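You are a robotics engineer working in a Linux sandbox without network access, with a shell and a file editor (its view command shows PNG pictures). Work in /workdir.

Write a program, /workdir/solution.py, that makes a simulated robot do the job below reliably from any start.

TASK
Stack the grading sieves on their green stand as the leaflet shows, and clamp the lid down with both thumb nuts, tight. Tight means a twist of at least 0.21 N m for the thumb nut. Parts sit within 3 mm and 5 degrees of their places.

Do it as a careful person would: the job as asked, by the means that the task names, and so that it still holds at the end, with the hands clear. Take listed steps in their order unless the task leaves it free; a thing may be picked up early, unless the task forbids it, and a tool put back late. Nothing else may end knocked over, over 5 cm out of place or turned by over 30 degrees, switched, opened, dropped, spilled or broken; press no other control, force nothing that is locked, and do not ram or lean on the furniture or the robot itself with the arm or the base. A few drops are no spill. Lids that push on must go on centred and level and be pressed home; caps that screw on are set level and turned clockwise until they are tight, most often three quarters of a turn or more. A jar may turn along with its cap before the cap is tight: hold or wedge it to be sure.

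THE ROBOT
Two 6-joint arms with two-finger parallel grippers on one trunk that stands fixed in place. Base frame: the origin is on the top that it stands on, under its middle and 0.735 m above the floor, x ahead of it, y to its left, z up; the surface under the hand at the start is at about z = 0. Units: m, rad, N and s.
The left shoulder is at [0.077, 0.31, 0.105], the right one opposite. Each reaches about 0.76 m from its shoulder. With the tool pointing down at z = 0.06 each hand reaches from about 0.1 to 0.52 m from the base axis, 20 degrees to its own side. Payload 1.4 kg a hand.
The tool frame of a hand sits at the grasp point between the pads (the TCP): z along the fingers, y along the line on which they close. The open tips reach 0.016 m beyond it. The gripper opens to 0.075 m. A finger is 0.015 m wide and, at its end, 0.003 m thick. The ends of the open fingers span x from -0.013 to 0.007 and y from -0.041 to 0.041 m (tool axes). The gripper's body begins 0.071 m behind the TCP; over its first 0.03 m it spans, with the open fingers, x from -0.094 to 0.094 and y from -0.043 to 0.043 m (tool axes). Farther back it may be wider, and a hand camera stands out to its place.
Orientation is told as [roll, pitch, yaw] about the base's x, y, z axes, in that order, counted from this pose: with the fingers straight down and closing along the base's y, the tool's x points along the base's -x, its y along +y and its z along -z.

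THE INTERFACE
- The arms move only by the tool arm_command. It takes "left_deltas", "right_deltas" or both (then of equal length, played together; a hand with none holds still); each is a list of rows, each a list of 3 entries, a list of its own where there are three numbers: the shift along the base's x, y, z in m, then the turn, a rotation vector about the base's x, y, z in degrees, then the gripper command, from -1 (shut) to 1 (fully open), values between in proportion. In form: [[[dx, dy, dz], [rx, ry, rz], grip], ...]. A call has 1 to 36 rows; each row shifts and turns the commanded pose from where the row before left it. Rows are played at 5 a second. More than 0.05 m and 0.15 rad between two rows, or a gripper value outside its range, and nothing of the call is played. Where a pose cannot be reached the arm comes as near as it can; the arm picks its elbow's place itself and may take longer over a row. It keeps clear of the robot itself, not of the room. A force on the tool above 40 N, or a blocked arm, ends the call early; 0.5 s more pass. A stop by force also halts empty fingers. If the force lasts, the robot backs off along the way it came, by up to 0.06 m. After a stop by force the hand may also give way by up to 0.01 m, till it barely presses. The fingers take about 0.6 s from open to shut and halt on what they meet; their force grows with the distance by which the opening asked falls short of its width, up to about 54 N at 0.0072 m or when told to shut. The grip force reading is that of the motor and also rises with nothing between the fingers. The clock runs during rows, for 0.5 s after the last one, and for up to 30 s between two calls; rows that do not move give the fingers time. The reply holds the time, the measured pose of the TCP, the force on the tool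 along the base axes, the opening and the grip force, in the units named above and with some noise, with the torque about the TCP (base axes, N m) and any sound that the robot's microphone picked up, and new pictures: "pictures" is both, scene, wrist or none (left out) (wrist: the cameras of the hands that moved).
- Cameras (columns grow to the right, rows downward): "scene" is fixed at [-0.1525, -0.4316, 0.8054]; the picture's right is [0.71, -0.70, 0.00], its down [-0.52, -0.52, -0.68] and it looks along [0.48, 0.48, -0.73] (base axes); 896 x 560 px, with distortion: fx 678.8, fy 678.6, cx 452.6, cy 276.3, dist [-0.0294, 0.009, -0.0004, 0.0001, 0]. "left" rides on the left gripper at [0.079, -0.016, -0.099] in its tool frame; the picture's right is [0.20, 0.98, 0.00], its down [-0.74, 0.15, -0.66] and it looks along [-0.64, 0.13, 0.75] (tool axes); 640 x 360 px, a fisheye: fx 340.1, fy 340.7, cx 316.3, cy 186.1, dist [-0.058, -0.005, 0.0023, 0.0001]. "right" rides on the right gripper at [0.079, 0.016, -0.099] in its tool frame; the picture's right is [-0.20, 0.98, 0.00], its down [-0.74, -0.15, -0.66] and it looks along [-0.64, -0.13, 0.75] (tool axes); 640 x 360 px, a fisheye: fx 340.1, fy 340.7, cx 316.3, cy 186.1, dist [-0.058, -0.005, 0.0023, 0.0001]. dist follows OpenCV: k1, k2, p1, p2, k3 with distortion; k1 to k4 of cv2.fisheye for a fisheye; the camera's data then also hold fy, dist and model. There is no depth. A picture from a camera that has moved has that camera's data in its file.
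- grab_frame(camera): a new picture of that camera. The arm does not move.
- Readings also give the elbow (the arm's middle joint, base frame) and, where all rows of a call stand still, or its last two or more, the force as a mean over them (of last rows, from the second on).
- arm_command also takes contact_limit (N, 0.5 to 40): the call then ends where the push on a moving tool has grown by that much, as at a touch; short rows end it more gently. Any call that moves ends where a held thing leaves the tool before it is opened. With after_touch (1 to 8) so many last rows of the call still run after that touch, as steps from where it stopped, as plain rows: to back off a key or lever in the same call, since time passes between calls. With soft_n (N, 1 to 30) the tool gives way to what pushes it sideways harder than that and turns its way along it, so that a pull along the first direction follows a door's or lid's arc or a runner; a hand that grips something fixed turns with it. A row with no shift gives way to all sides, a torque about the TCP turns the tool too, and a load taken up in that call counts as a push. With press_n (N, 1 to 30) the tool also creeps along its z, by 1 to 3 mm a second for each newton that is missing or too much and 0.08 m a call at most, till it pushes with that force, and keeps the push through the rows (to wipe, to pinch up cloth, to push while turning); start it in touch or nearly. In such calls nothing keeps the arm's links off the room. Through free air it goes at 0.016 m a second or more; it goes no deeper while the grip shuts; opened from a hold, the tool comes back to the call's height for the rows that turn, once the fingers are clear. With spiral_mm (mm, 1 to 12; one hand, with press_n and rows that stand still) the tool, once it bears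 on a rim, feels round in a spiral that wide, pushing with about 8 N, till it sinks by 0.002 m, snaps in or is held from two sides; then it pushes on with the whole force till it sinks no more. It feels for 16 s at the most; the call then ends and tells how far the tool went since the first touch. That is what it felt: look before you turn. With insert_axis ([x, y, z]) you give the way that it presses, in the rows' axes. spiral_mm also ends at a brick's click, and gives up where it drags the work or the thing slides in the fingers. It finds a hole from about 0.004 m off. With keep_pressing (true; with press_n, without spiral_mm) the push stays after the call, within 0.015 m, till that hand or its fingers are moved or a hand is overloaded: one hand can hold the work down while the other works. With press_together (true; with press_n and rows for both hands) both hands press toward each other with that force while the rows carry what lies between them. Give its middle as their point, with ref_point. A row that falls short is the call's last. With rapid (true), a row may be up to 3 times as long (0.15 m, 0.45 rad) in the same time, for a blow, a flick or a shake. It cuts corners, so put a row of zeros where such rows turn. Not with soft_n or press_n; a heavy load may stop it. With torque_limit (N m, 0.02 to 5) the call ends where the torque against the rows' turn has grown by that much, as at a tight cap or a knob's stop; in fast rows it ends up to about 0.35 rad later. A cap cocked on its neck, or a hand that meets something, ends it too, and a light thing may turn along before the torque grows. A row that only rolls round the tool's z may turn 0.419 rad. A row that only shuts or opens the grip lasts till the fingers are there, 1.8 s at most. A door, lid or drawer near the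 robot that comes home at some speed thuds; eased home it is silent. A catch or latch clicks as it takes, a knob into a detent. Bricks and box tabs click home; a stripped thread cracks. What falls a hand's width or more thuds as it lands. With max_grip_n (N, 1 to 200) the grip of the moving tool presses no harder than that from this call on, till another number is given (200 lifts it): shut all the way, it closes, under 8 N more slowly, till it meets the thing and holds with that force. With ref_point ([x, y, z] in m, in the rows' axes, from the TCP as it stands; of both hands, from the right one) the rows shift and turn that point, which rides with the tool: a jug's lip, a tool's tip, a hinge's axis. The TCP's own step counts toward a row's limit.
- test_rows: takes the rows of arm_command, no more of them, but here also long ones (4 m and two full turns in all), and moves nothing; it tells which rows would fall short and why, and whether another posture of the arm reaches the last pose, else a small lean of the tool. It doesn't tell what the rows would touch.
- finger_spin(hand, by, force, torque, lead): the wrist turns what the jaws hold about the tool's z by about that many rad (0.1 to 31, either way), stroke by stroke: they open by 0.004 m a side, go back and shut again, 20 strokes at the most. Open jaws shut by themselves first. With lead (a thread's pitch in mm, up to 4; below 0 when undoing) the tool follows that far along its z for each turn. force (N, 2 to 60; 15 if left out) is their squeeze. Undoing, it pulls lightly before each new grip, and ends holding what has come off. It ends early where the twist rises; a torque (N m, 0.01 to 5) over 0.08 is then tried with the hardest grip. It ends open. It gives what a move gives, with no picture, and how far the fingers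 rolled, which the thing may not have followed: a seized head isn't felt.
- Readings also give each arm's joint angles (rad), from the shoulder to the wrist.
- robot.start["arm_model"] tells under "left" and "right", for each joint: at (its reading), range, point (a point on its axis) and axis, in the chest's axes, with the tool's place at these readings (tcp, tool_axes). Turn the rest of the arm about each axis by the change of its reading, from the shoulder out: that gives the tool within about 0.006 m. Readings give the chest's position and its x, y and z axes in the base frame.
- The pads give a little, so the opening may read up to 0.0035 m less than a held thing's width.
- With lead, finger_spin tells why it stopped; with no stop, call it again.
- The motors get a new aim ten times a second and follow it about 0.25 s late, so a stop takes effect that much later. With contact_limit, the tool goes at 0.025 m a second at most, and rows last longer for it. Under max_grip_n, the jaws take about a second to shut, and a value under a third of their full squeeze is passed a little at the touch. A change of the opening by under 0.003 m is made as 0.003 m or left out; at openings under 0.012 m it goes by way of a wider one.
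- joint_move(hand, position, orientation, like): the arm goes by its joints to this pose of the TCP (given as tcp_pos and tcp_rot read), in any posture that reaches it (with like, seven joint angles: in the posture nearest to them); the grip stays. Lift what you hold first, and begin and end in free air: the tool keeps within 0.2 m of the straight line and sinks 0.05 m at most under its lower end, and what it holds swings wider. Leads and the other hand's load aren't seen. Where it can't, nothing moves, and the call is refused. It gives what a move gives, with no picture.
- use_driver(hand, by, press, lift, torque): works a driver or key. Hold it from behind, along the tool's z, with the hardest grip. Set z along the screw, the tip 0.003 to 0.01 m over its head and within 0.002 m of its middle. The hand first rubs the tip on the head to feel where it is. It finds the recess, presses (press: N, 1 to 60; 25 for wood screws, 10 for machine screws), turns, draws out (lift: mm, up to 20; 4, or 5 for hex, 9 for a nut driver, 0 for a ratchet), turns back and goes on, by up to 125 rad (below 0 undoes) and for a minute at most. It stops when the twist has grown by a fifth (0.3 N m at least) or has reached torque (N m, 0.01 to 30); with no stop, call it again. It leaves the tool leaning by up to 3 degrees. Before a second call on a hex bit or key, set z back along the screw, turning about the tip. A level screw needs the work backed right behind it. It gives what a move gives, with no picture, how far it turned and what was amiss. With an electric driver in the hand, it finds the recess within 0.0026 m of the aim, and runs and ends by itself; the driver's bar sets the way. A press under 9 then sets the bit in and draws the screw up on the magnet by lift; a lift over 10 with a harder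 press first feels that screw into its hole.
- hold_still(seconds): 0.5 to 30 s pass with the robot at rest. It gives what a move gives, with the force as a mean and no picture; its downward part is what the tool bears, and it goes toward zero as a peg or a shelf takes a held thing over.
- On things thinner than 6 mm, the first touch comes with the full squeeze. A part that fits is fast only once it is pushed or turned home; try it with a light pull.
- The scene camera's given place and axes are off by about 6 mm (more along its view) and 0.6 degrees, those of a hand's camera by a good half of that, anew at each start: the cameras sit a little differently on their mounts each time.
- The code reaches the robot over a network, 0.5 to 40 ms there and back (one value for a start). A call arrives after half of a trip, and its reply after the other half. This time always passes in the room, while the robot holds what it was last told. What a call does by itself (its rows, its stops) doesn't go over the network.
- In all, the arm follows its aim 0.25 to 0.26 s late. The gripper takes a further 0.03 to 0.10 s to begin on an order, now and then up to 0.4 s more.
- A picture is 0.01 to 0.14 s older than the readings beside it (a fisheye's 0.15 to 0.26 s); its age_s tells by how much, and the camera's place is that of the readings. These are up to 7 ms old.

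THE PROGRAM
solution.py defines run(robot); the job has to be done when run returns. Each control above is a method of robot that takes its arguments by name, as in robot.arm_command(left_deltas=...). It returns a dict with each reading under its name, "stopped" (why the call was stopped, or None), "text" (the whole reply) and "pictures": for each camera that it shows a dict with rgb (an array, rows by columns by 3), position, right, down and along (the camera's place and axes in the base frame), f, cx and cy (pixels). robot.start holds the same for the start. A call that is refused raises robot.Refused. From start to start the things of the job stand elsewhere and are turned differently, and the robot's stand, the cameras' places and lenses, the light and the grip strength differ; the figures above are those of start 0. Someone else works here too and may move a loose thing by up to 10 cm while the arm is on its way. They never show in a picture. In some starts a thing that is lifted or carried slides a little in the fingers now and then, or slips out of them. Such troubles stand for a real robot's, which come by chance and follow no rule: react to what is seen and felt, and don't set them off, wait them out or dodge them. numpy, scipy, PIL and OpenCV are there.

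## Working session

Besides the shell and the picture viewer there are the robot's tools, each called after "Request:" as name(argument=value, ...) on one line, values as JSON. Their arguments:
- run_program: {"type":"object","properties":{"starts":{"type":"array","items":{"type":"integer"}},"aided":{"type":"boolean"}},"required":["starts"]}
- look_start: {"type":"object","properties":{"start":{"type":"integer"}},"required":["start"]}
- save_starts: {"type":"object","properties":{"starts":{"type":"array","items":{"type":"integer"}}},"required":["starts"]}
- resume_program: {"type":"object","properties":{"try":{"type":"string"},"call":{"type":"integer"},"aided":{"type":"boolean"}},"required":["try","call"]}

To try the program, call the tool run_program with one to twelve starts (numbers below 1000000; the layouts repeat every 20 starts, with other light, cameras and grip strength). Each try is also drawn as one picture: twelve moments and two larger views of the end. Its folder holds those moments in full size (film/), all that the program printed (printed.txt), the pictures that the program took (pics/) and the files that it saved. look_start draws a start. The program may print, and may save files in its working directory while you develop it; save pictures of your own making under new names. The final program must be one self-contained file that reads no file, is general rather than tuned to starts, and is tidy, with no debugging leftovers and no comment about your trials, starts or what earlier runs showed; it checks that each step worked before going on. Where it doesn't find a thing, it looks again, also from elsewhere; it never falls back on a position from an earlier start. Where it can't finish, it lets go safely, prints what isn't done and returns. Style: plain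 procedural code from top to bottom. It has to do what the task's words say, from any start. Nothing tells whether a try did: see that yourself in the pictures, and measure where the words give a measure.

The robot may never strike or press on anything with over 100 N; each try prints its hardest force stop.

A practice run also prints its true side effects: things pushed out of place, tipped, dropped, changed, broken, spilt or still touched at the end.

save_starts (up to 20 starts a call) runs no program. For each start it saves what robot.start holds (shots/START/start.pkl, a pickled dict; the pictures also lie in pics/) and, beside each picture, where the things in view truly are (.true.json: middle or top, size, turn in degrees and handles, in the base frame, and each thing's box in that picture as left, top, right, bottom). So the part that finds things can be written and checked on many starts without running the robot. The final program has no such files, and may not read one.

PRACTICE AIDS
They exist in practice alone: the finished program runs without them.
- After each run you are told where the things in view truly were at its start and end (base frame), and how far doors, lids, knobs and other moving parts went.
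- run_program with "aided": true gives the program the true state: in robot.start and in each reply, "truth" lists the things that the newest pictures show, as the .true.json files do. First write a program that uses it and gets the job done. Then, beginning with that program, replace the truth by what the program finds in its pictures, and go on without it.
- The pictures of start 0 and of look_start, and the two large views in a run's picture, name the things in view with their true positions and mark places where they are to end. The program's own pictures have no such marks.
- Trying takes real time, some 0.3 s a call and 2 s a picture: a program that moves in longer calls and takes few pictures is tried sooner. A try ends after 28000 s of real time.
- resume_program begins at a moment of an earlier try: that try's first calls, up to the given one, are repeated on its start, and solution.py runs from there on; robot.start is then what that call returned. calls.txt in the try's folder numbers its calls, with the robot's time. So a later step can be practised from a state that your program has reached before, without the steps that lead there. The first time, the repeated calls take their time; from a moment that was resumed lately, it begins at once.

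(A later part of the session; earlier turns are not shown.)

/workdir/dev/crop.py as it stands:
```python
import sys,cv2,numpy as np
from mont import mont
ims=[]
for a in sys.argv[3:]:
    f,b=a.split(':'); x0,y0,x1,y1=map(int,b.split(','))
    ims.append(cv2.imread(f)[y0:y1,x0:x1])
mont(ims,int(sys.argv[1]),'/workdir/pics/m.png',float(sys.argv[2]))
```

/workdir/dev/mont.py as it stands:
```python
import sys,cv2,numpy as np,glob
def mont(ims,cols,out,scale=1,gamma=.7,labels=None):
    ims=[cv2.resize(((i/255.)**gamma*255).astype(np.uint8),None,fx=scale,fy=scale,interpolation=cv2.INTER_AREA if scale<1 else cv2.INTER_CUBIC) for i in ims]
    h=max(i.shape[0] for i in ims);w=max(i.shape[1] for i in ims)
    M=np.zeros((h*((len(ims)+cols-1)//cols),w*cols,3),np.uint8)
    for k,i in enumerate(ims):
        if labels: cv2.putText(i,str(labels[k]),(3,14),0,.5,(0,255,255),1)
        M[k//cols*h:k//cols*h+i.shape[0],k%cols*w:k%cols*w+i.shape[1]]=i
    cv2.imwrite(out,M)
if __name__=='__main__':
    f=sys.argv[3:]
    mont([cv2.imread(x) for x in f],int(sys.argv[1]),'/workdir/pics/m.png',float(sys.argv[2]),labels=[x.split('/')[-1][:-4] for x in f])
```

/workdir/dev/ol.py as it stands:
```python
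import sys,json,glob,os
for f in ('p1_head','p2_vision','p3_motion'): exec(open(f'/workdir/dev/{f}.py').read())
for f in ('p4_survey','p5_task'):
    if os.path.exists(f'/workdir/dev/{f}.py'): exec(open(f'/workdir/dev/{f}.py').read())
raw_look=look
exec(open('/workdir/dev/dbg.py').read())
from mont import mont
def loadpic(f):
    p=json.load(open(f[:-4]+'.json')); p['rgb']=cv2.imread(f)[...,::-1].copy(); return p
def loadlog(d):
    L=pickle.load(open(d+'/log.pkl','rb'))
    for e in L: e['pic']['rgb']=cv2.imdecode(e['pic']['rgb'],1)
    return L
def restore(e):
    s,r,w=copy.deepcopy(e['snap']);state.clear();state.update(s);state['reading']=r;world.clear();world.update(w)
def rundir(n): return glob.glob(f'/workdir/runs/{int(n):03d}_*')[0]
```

```bash
cd /workdir; cat runs/007*/printed.txt | cut -c1-230
```

```text
left [ 0.0789 -0.0191 -0.0997] 0.9401709401709402
right [ 0.0727  0.0155 -0.094 ] 0.9739130434782609
   look0 c1 r ok d [-2.1  9.   2.9] [ 2.1 -3.2 -2.6] sd [0.8 0.6 0.7] board:100/0.95 plate:83/0.93 seat:21/1.00 rods:14/0.93
   look1 c3 l ok d [ 2.4  1.5 -2.8] [ 0.8  2.  -3.9] sd [0.6 0.4 0.6] board:124/0.99 plate:89/0.87 seat:31/0.61 rods:46/0.89
pan (np.float64(1.0774044101991762), 'left', 30, 1, -70, -80)
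   look2 c5 l ok d [11.3  9.1 -6.6] [ 2.6 -1.  -0.2] sd [0.4 0.5 0.3] board:58/0.88 plate:33/0.97 rods:14/0.93 pan:78/1.00 | pan [281.5 -75.4   9. ] tilt 0.0
at grasp c12 p [234.1 -91.1  44.5] lag [ 0.6 -0.3 -2. ] [-0.   0.  -0.4] F [1.3, -2.0, -1.0] T [0.01, -0.04, -0.03] open 0.04 0.0
   look3 c12 l ok d [-0.3 -0.2 -3.5] [ 0.1 -0.  -0.2] sd [0.2 0.3 0.2] board:43/0.81 plate:19/0.95 pan:64/0.56 | pan [281.3 -74.6   9. ] tilt 0.0
shut c13 p [233.9 -90.6  40.3] lag [ 0.8  0.4 -2.7] [0.2 0.2 0.1] F [-0.6, -0.1, 0.3] T [-0.05, 0.04, -0.04] open 0.0032 53.9
   TRUE catch pan [0.281, -0.077, 0.032] yaw -93.0 tilt 2 [0.008, 0.056]
lifted c14 p [233.3 -85.6  86.1] lag [-0.7  4.5 -9.9] [ 1.6  0.9 -0.1] F [-0.4, 0.6, -1.8] T [-0.02, 0.0, 0.0] open 0.0031 53.8
   look4 c14 l ok d [-2.4 -0.6 -1.5] [ 0.1  0.2 -0.2] sd [0.3 0.4 0.5] board:41/1.00 plate:30/0.97 pan:53/0.51 | pan [280.1 -71.   54.3] tilt 2.2
   TRUE catch pan [0.279, -0.072, 0.075] yaw -93.0 tilt 3 [0.051, 0.1]
   look5 c15 l ok d [ 2.7 -3.8  1. ] [-0.1 -0.4 -0.3] sd [0.3 0.3 0.5] board:62/0.87 plate:37/0.76 seat:20/0.50 rods:26/0.96 pan:53/0.70 | pan [288.1  91.3  56.1] tilt 0.6
   look6 c16 l ok d [-2.6  0.2  3.7] [-0.2  0.  -0.3] sd [0.3 0.1 0.3] board:55/0.96 plate:46/0.59 seat:20/0.90 rods:36/1.00 pan:53/0.75 | pan [384.2  98.2  59.1] tilt 0.7
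   look7 c22 l ok d [ 0.6  1.8 -0.5] [-0.1 -0.5  0.2] sd [0.2 0.1 0.3] board:58/0.97 plate:54/0.46 seat:20/0.00 rods:30/1.00 pan:53/0.72 | pan [392.9  98.   38.8] tilt 0.7
hover c27 p [340.7  92.9  72.9] lag [-2.6  3.2 -1.4] [0.5 1.2 0.4] F [0.3, -0.5, -1.3] T [0.03, 0.05, 0.01] open 0.0031 54.4
   TRUE catch pan [0.393, 0.097, 0.062] yaw -103.0 tilt 0 [0.041, 0.084]
0.008 c28 p [340.   93.2  67.1] lag [-3.3  3.3 -3.2] [0.6 1.1 0.3] F [0.6, -0.7, -0.4] T [0.01, 0.04, 0.06] open 0.0031 53.9
0.004 c29 p [340.7  92.9  64.9] lag [-2.6  3.  -1.3] [0.4 0.9 0.4] F [0.9, -0.2, -0.8] T [0.01, 0.05, 0.03] open 0.0031 53.9
0 c30 p [340.6  92.2  62.6] lag [-2.8  2.2  0.5] [0.2 0.8 0.3] F [0.2, -0.1, -0.3] T [-0.02, 0.09, 0.01] open 0.0031 53.8
-0.004 c31 p [339.7  92.2  58.5] lag [-3.7  2.1  0.4] [0.3 0.8 0.1] F [0.1, 0.4, 0.9] T [0.07, 0.1, 0.01] open 0.0031 53.9
-0.008 c32 p [339.7  92.1  58.2] lag [-3.7  2.   4.1] [0.2 0.8 0.2] F [0.4, -0.3, 3.9] T [0.21, 0.05, 0.05] open 0.0031 54.1
   look8 c32 l ok d [-0.   0.7  0.5] [-0.1 -0.2  0. ] sd [0.1 0.1 0.2] board:59/0.97 plate:59/0.46 seat:20/0.05 rods:26/0.96 pan:53/0.81 | pan [389.8  95.5  26.7] tilt 0.7
   TRUE catch pan [0.392, 0.096, 0.048] yaw -103.0 tilt 1 [0.027, 0.07]
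   look9 c34 l ok d [-0.  -0.3 -1.4] [ 0.1 -0.   0.1] sd [0.2 0.1 0.3] board:67/0.94 plate:45/0.58 rods:34/0.94 pan:72/0.78 | pan [390.4  95.4  26.3] tilt 0.4
   TRUE catch pan [0.392, 0.096, 0.048] yaw -103.0 tilt 0 [0.027, 0.069]
   TRUE sieve stand [0.391, 0.096, 0.101] yaw -90.0 tilt 0 [0.009, 0.194]
fine (np.float64(1.1613033517325246), 'left', 30, 1, 10, -80)
   look10 c36 l ok d [ 5.6 -5.5  4.7] [-0.2 -0.6 -0.7] sd [0.8 0.7 0.3] board:53/0.94 plate:36/0.44 rods:22/0.95 fine:72/0.83 | fine [302.4 426.6   9. ] tilt 0.0
at grasp c39 p [308.8 377.3  45.4] lag [0.3 0.9 1.7] [ 0.1  0.  -0.2] F [0.0, 1.1, 0.6] T [-0.01, -0.01, -0.01] open 0.04 0.0
   look11 c39 l ok d [-1.5  1.  -1.8] [-0.4  0.2  0. ] sd [1.1 0.6 0.2] board:43/0.77 plate:13/0.85 fine:64/0.92 | fine [303.5 425.5   9. ] tilt 0.0
shut c40 p [307.3 378.2  43.6] lag [0.3 0.9 1.7] [-0.  -0.  -0.2] F [0.0, 0.2, -0.1] T [-0.03, 0.0, -0.01] open 0.0035 53.9
   TRUE fine sieve [0.303, 0.428, 0.03] yaw 33.0 tilt 0 [0.009, 0.052]
lifted c41 p [306.7 376.2  90.7] lag [-2.1 -1.1 -5.3] [-0.8  1.2  0.1] F [-2.5, -1.5, -3.9] T [-0.01, -0.09, 0.07] open 0.0035 53.9
   look12 c41 l ok d [-0.5 -0.6 -1.1] [-0.1  0.2  0.1] sd [0.9 0.6 0.3] board:43/0.95 plate:35/0.80 rods:13/0.38 fine:53/0.32 | fine [299.7 423.   56.1] tilt 2.9
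   TRUE fine sieve [0.301, 0.426, 0.077] yaw 33.0 tilt 1 [0.054, 0.099]
   look13 c42 l ok d [0.2 0.3 3.7] [-0.2 -0.3 -0.2] sd [0.4 0.3 0.6] board:50/0.98 plate:23/0.96 rods:49/0.90 fine:52/0.63 | fine [285.3  95.8  97.7] tilt 1.8
   look14 c43 l ok d [-1.   0.3  0.2] [ 0.1  0.1 -0. ] sd [0.5 0.2 0.3] board:56/0.96 plate:35/0.43 rods:42/0.88 fine:53/0.75 | fine [387.3  98.5  89.7] tilt 1.3
   look15 c48 l ok d [ 0.5 -0.2 -0.4] [ 0.  -0.1  0. ] sd [0.3 0.1 0.3] board:58/0.97 plate:37/0.65 rods:40/1.00 fine:52/0.77 | fine [391.6  95.3  73.9] tilt 0.3
hover c53 p [343.2  91.2 110.8] lag [-2.   1.2 -2.2] [ 0.6  0.8 -0.1] F [0.2, 0.0, -0.5] T [0.0, 0.05, 0.01] open 0.0035 54.2
   TRUE fine sieve [0.394, 0.096, 0.098] yaw -58.0 tilt 0 [0.077, 0.12]
0.008 c54 p [342.7  92.1 107.1] lag [-2.5  2.  -2. ] [ 0.6  0.9 -0. ] F [0.3, -0.3, -0.7] T [0.0, 0.08, -0.02] open 0.0035 53.5
0.004 c55 p [342.8  92.1 104.1] lag [-2.4  1.9 -0.9] [ 0.6  0.8 -0.1] F [0.6, -0.1, -0.1] T [-0.02, 0.06, 0.0] open 0.0035 53.7
0 c56 p [342.5  92.2 100.5] lag [-2.7  1.9 -0.6] [ 0.6  0.8 -0.1] F [-1.8, 0.7, -0.8] T [0.02, 0.04, 0.0] open 0.0035 54.3
-0.004 c57 p [341.   92.3  97.1] lag [-4.2  2.  -0. ] [ 0.5  1.1 -0.1] F [-0.1, 0.1, -0.2] T [0.0, 0.09, -0.03] open 0.0035 54.1
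-0.008 c58 p [341.7  92.4  94.9] lag [-3.5  2.   1.8] [ 0.4  0.9 -0. ] F [1.0, -0.5, 3.0] T [0.17, 0.04, 0.03] open 0.0035 54.2
   look16 c58 l ok d [-0.7 -0.1  0.2] [-0.1 -0.  -0. ] sd [0.2 0.1 0.3] board:58/0.97 plate:44/0.66 rods:38/1.00 fine:53/0.79 | fine [390.6  96.1  61.3] tilt 0.6
   TRUE fine sieve [0.393, 0.096, 0.082] yaw -59.0 tilt 1 [0.061, 0.104]
   look17 c60 l ok d [ 1.4  0.2 -0.8] [ 0.2 -0.1  0.1] sd [0.3 0.2 0.3] board:60/0.85 plate:34/0.88 rods:39/0.90 fine:74/0.72 | fine [391.2  95.7  61.8] tilt 0.1
   TRUE fine sieve [0.393, 0.096, 0.082] yaw -59.0 tilt 0 [0.061, 0.103]
   TRUE sieve stand [0.391, 0.096, 0.101] yaw -90.0 tilt 0 [0.009, 0.194]
medium (np.float64(1.0321991911591932), 'right', 30, -1, 50, 70)
   look18 c62 r ok d [-0.8 -8.7  3.7] [-2.4 -0.9 -0.3] sd [0.6 0.7 0.4] board:107/0.91 plate:64/0.86 rods:29/0.97 medium:74/0.91 | medium [ 337.8 -285.6    9. ] tilt 0.0
at grasp c65 p [ 298.1 -255.3   45.1] lag [ 0.4 -0.5  1.1] [-0.2  0.  -0.1] F [0.1, 0.9, 0.8] T [-0.02, 0.03, -0.01] open 0.04 0.1
   look19 c65 r ok d [-1.1  1.   0. ] [ 0.1 -0.2  0.6] sd [0.3 0.3 0.2] board:94/0.91 plate:52/0.94 medium:65/0.62 | medium [ 338.3 -286.4    9. ] tilt 0.0
shut c66 p [ 297.2 -253.8   45.1] lag [0.6 0.  1. ] [-0.2  0.  -0.1] F [0.1, -0.1, 0.4] T [0.0, 0.1, -0.01] open 0.003 54.1
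   TRUE medium sieve [0.336, -0.283, 0.031] yaw 23.0 tilt 1 [0.009, 0.053]
lifted c67 p [ 294.1 -256.5   90.8] lag [-4.5 -1.  -4.7] [ 0.   1.3 -0.1] F [-1.2, 0.2, -3.1] T [0.02, 0.02, -0.03] open 0.003 54.1
   look20 c67 r ok d [-0.8  1.4 -1.4] [-0.1 -0.2  0.4] sd [0.4 0.4 0.5] board:99/0.98 plate:88/0.92 rods:53/0.98 medium:54/0.48 | medium [ 331.6 -284.    51.9] tilt 0.8
   TRUE medium sieve [0.333, -0.284, 0.075] yaw 22.0 tilt 1 [0.053, 0.097]
   look21 c68 r ok d [-6.4  3.5  1.8] [ 0.2 -0.1 -0.2] sd [0.6 0.4 0.8] board:56/0.96 plate:38/0.97 rods:56/0.89 medium:54/0.67 | medium [277.8  97.4 128.8] tilt 0.2
   look22 c69 r LOST d [ 3.   5.4 -1.2] [ 0.4 -0.5  0.3] sd [1.4 0.3 1.3] board:63/0.38 plate:26/0.08 rods:33/0.36 medium:52/0.63 | medium [386.7  94.9 114.4] tilt 2.8
   look23 c75 r ok d [-0.1 -0.4 -3.1] [-0.5  0.2 -0.1] sd [0.8 0.1 0.5] board:64/0.98 plate:27/0.67 rods:35/0.86 medium:52/0.60 | medium [390.5  94.4 107.3] tilt 0.8
hover c77 p [346.9 111.4 147.1] lag [-1.6 -2.1 -8.1] [-1.   1.  -0.3] F [4.7, 4.2, 1.1] T [-0.01, 0.09, 0.02] open 0.003 54.4
   TRUE medium sieve [0.394, 0.096, 0.13] yaw 42.0 tilt 2 [0.106, 0.153]
0.008 c78 p [347.2 110.8 143.2] lag [-1.4 -2.9 -8.3] [-1.   1.1 -0.3] F [2.0, 2.5, -0.3] T [0.02, 0.04, 0.04] open 0.003 53.9
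0.004 c79 p [347.  110.7 139.8] lag [-1.7 -3.1 -7.9] [-1.1  1.2 -0.3] F [0.0, 0.4, -1.1] T [-0.02, 0.04, 0.02] open 0.003 54.0
0 c80 p [346.7 111.1 139.2] lag [-2.  -2.8 -4.7] [-0.8  1.  -0.4] F [0.7, 1.2, 1.0] T [0.03, 0.01, -0.01] open 0.003 54.3
-0.004 c81 p [346.8 111.1 138.1] lag [-2.  -2.9 -2.1] [-0.6  0.9 -0.3] F [1.4, 0.9, 0.8] T [0.02, 0.05, 0.01] open 0.003 54.4
-0.008 c82 p [346.7 111.5 134.6] lag [-2.1 -2.6 -1.8] [-0.5  0.8 -0.3] F [-0.6, 0.7, -0.1] T [0.05, -0.04, -0.02] open 0.003 54.1
   look24 c82 r ok d [-0.2 -0.6 -0.6] [-0.1  0.  -0. ] sd [0.6 0.1 0.4] board:65/0.94 plate:28/0.64 rods:37/1.00 medium:52/0.65 | medium [390.   95.8  98. ] tilt 0.8
   TRUE medium sieve [0.393, 0.096, 0.117] yaw 42.0 tilt 2 [0.095, 0.14]
   look25 c84 r ok d [2.1 1.9 0.3] [0.2 0.  0.1] sd [0.4 0.1 1. ] board:66/0.35 plate:10/0.00 rods:34/0.88 medium:76/0.20 | medium [391.2  94.7  96.4] tilt 0.7
   TRUE medium sieve [0.393, 0.096, 0.116] yaw 42.0 tilt 0 [0.095, 0.137]
   TRUE sieve stand [0.391, 0.096, 0.101] yaw -90.0 tilt 0 [0.009, 0.194]
coarse (np.float64(1.197121684501047), 'left', 30, 1, 10, -50)
   look26 c86 l ok d [0.5 4.  1.6] [ 0.6 -0.1  0.2] sd [0.3 0.3 0.2] board:72/0.96 plate:90/0.93 rods:67/0.96 coarse:80/0.95 | coarse [280.7 267.2   9. ] tilt 0.0
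at grasp c91 p [287.4 217.8  45.2] lag [1.4 0.5 1.9] [-0. -0.  0.] F [-0.7, 1.6, -1.1] T [-0.02, 0.01, -0.02] open 0.0395 0.0
   look27 c91 l ok d [ 0.3 -1.2 -1.7] [ 0.1 -0.1 -0.3] sd [0.2 0.3 0.1] board:62/0.87 plate:72/0.88 rods:31/0.87 coarse:64/0.88 | coarse [280.8 267.3   9. ] tilt 0.0
shut c92 p [287.3 216.5  43.4] lag [1.1 0.5 1.8] [-0.1  0.   0.1] F [0.2, 0.0, -0.1] T [-0.06, -0.05, 0.0] open 0.0032 54.3
   TRUE coarse sieve [0.282, 0.264, 0.031] yaw -91.0 tilt 1 [0.009, 0.052]
lifted c93 p [285.8 218.6  93. ] lag [-1.3  0.6 -2.9] [ 0.2  1.1 -0. ] F [0.5, -0.3, -0.8] T [-0.06, -0.03, 0.03] open 0.0032 54.1
   look28 c93 l ok d [-0.6 -2.7 -2. ] [ 0.   0.1 -0.4] sd [0.2 0.2 0.2] board:43/0.93 plate:93/0.95 rods:74/0.95 coarse:54/0.48 | coarse [280.2 266.5  57.1] tilt 1.3
   TRUE coarse sieve [0.28, 0.264, 0.079] yaw -91.0 tilt 1 [0.056, 0.102]
   look29 c94 l ok d [-1.2  2.  -0.2] [ 0.3 -0.   0.6] sd [0.7 0.5 0.6] board:78/1.00 plate:56/0.98 rods:48/0.90 coarse:53/0.89 | coarse [281.2  99.6 168.4] tilt 1.2
   look30 c95 l ok d [-2.8 -2.5  1.7] [-0.2  0.1 -0.4] sd [0.5 0.2 0.6] board:79/0.94 plate:16/0.88 rods:50/0.82 coarse:53/0.96 | coarse [385.8  93.4 166.1] tilt 1.0
   look31 c98 l ok d [0.9 0.2 0.3] [ 0.1 -0.1  0. ] sd [0.4 0.2 0.5] board:79/0.92 plate:19/0.84 rods:52/0.90 coarse:53/0.87 | coarse [391.6  97.  147.4] tilt 0.2
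hover c99 p [352.7  67.6 181. ] lag [-2.2  1.1 -4.4] [ 0.9  1.3 -0. ] F [1.4, -0.8, -0.5] T [-0.02, 0.1, 0.01] open 0.0032 54.2
   TRUE coarse sieve [0.393, 0.097, 0.168] yaw -151.0 tilt 1 [0.146, 0.19]
0.008 c100 p [352.4  67.4 176.5] lag [-2.5  0.8 -4.9] [ 0.9  1.3 -0. ] F [0.8, -1.1, -1.0] T [-0.01, 0.04, 0.03] open 0.0032 53.8
0.004 c101 p [352.1  67.3 172.2] lag [-2.8  0.6 -5.1] [ 0.9  1.3 -0. ] F [0.9, -0.6, 0.0] T [-0.03, 0.05, -0.03] open 0.0032 53.9
0 c102 p [352.5  67.9 169.1] lag [-2.4  1.1 -4.2] [0.9 1.3 0.2] F [0.5, -0.9, 0.0] T [-0.02, 0.04, 0.03] open 0.0032 54.3
-0.004 c103 p [353.   67.5 164.1] lag [-2.   0.6 -5.1] [0.8 1.2 0. ] F [1.0, -0.7, -0.2] T [-0.02, 0.04, 0.01] open 0.0032 53.5
-0.008 c104 p [353.   67.7 163.8] lag [-2.1  0.8 -1.3] [0.5 0.8 0.1] F [1.1, -1.2, 1.1] T [0.07, 0.12, 0.04] open 0.0032 54.2
   look32 c104 l ok d [0.5 0.1 0.8] [-0.1  0.1 -0. ] sd [0.3 0.2 0.4] board:80/0.89 plate:24/0.88 rods:55/0.89 coarse:53/0.92 | coarse [392.6  96.5 131.1] tilt 0.7
   TRUE coarse sieve [0.393, 0.097, 0.151] yaw -151.0 tilt 2 [0.128, 0.174]
   look33 c106 l ok d [ 0.9  0.2 -0.6] [ 0.1 -0.1  0.1] sd [0.3 0.2 0.5] board:75/0.92 plate:5/0.60 rods:53/0.85 coarse:34/1.00 | coarse [391.7  96.  131.4] tilt 0.7
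   TRUE coarse sieve [0.393, 0.097, 0.15] yaw -151.0 tilt 0 [0.129, 0.171]
   TRUE sieve stand [0.391, 0.096, 0.101] yaw -90.0 tilt 0 [0.009, 0.194]
```

```bash
cd /workdir; python3 dev/mont.py 3 0.62 runs/007_start0/look0{07,09,12,15,17,19,22,25,27,29,31,33}.jpg
```

```text
(no output)
```

View /workdir/pics/m.png

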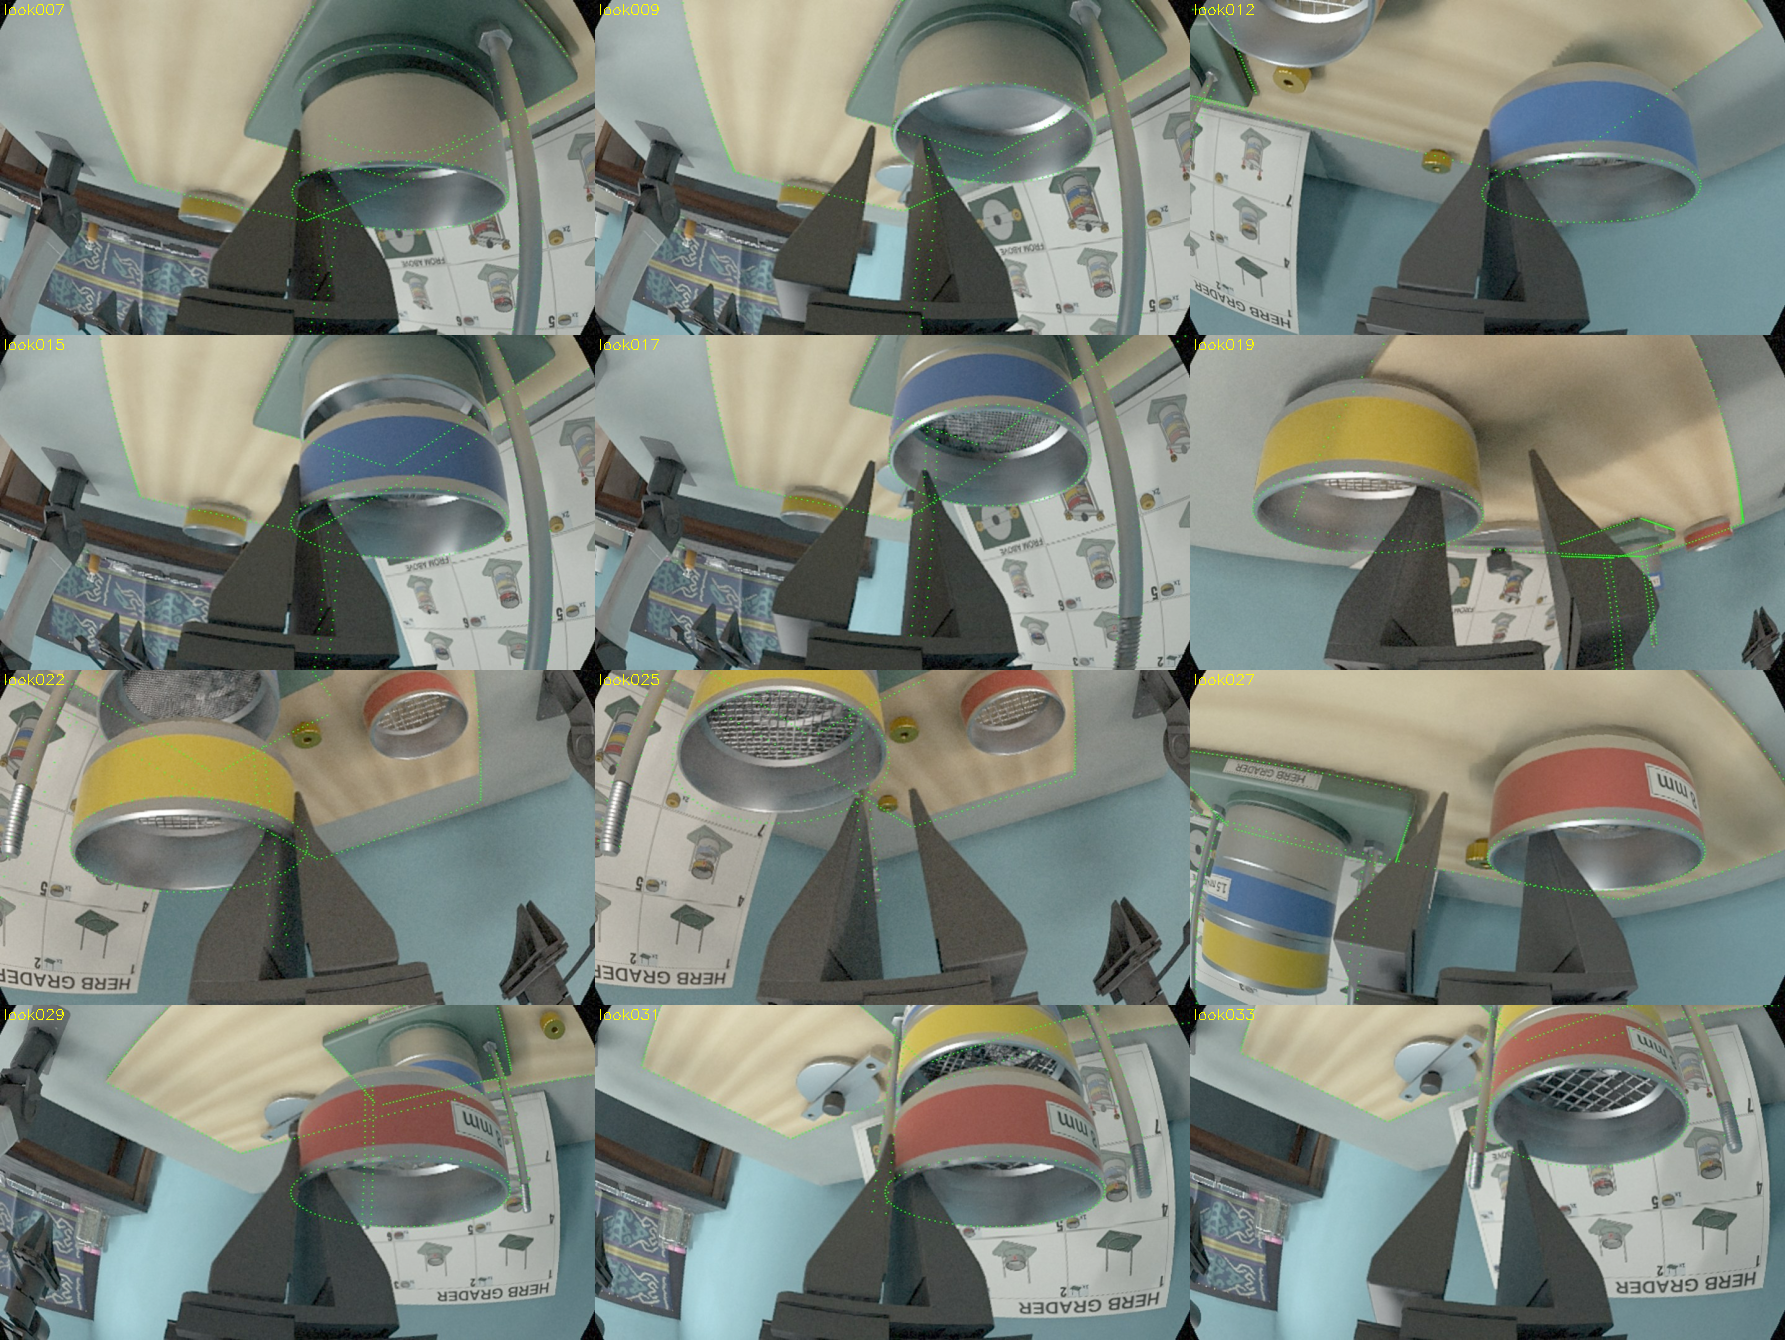

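```bash
cd /workdir/dev; python3 - <<'E'
exec(open('/workdir/dev/ol.py').read())
L=loadlog(rundir(7))
for i,e in enumerate(L): cv2.imwrite(f'/workdir/pics/r7_{i}.png',e['pic']['rgb'][...,::-1])
E
python3 crop.py 2 3.2 ../pics/r7_15.png:300,0,600,250 ../pics/r7_7.png:300,0,600,250 ../pics/r7_19.png:50,20,350,250 ../pics/r7_27.png:0,60,300,360
```

```text
(no output)
```

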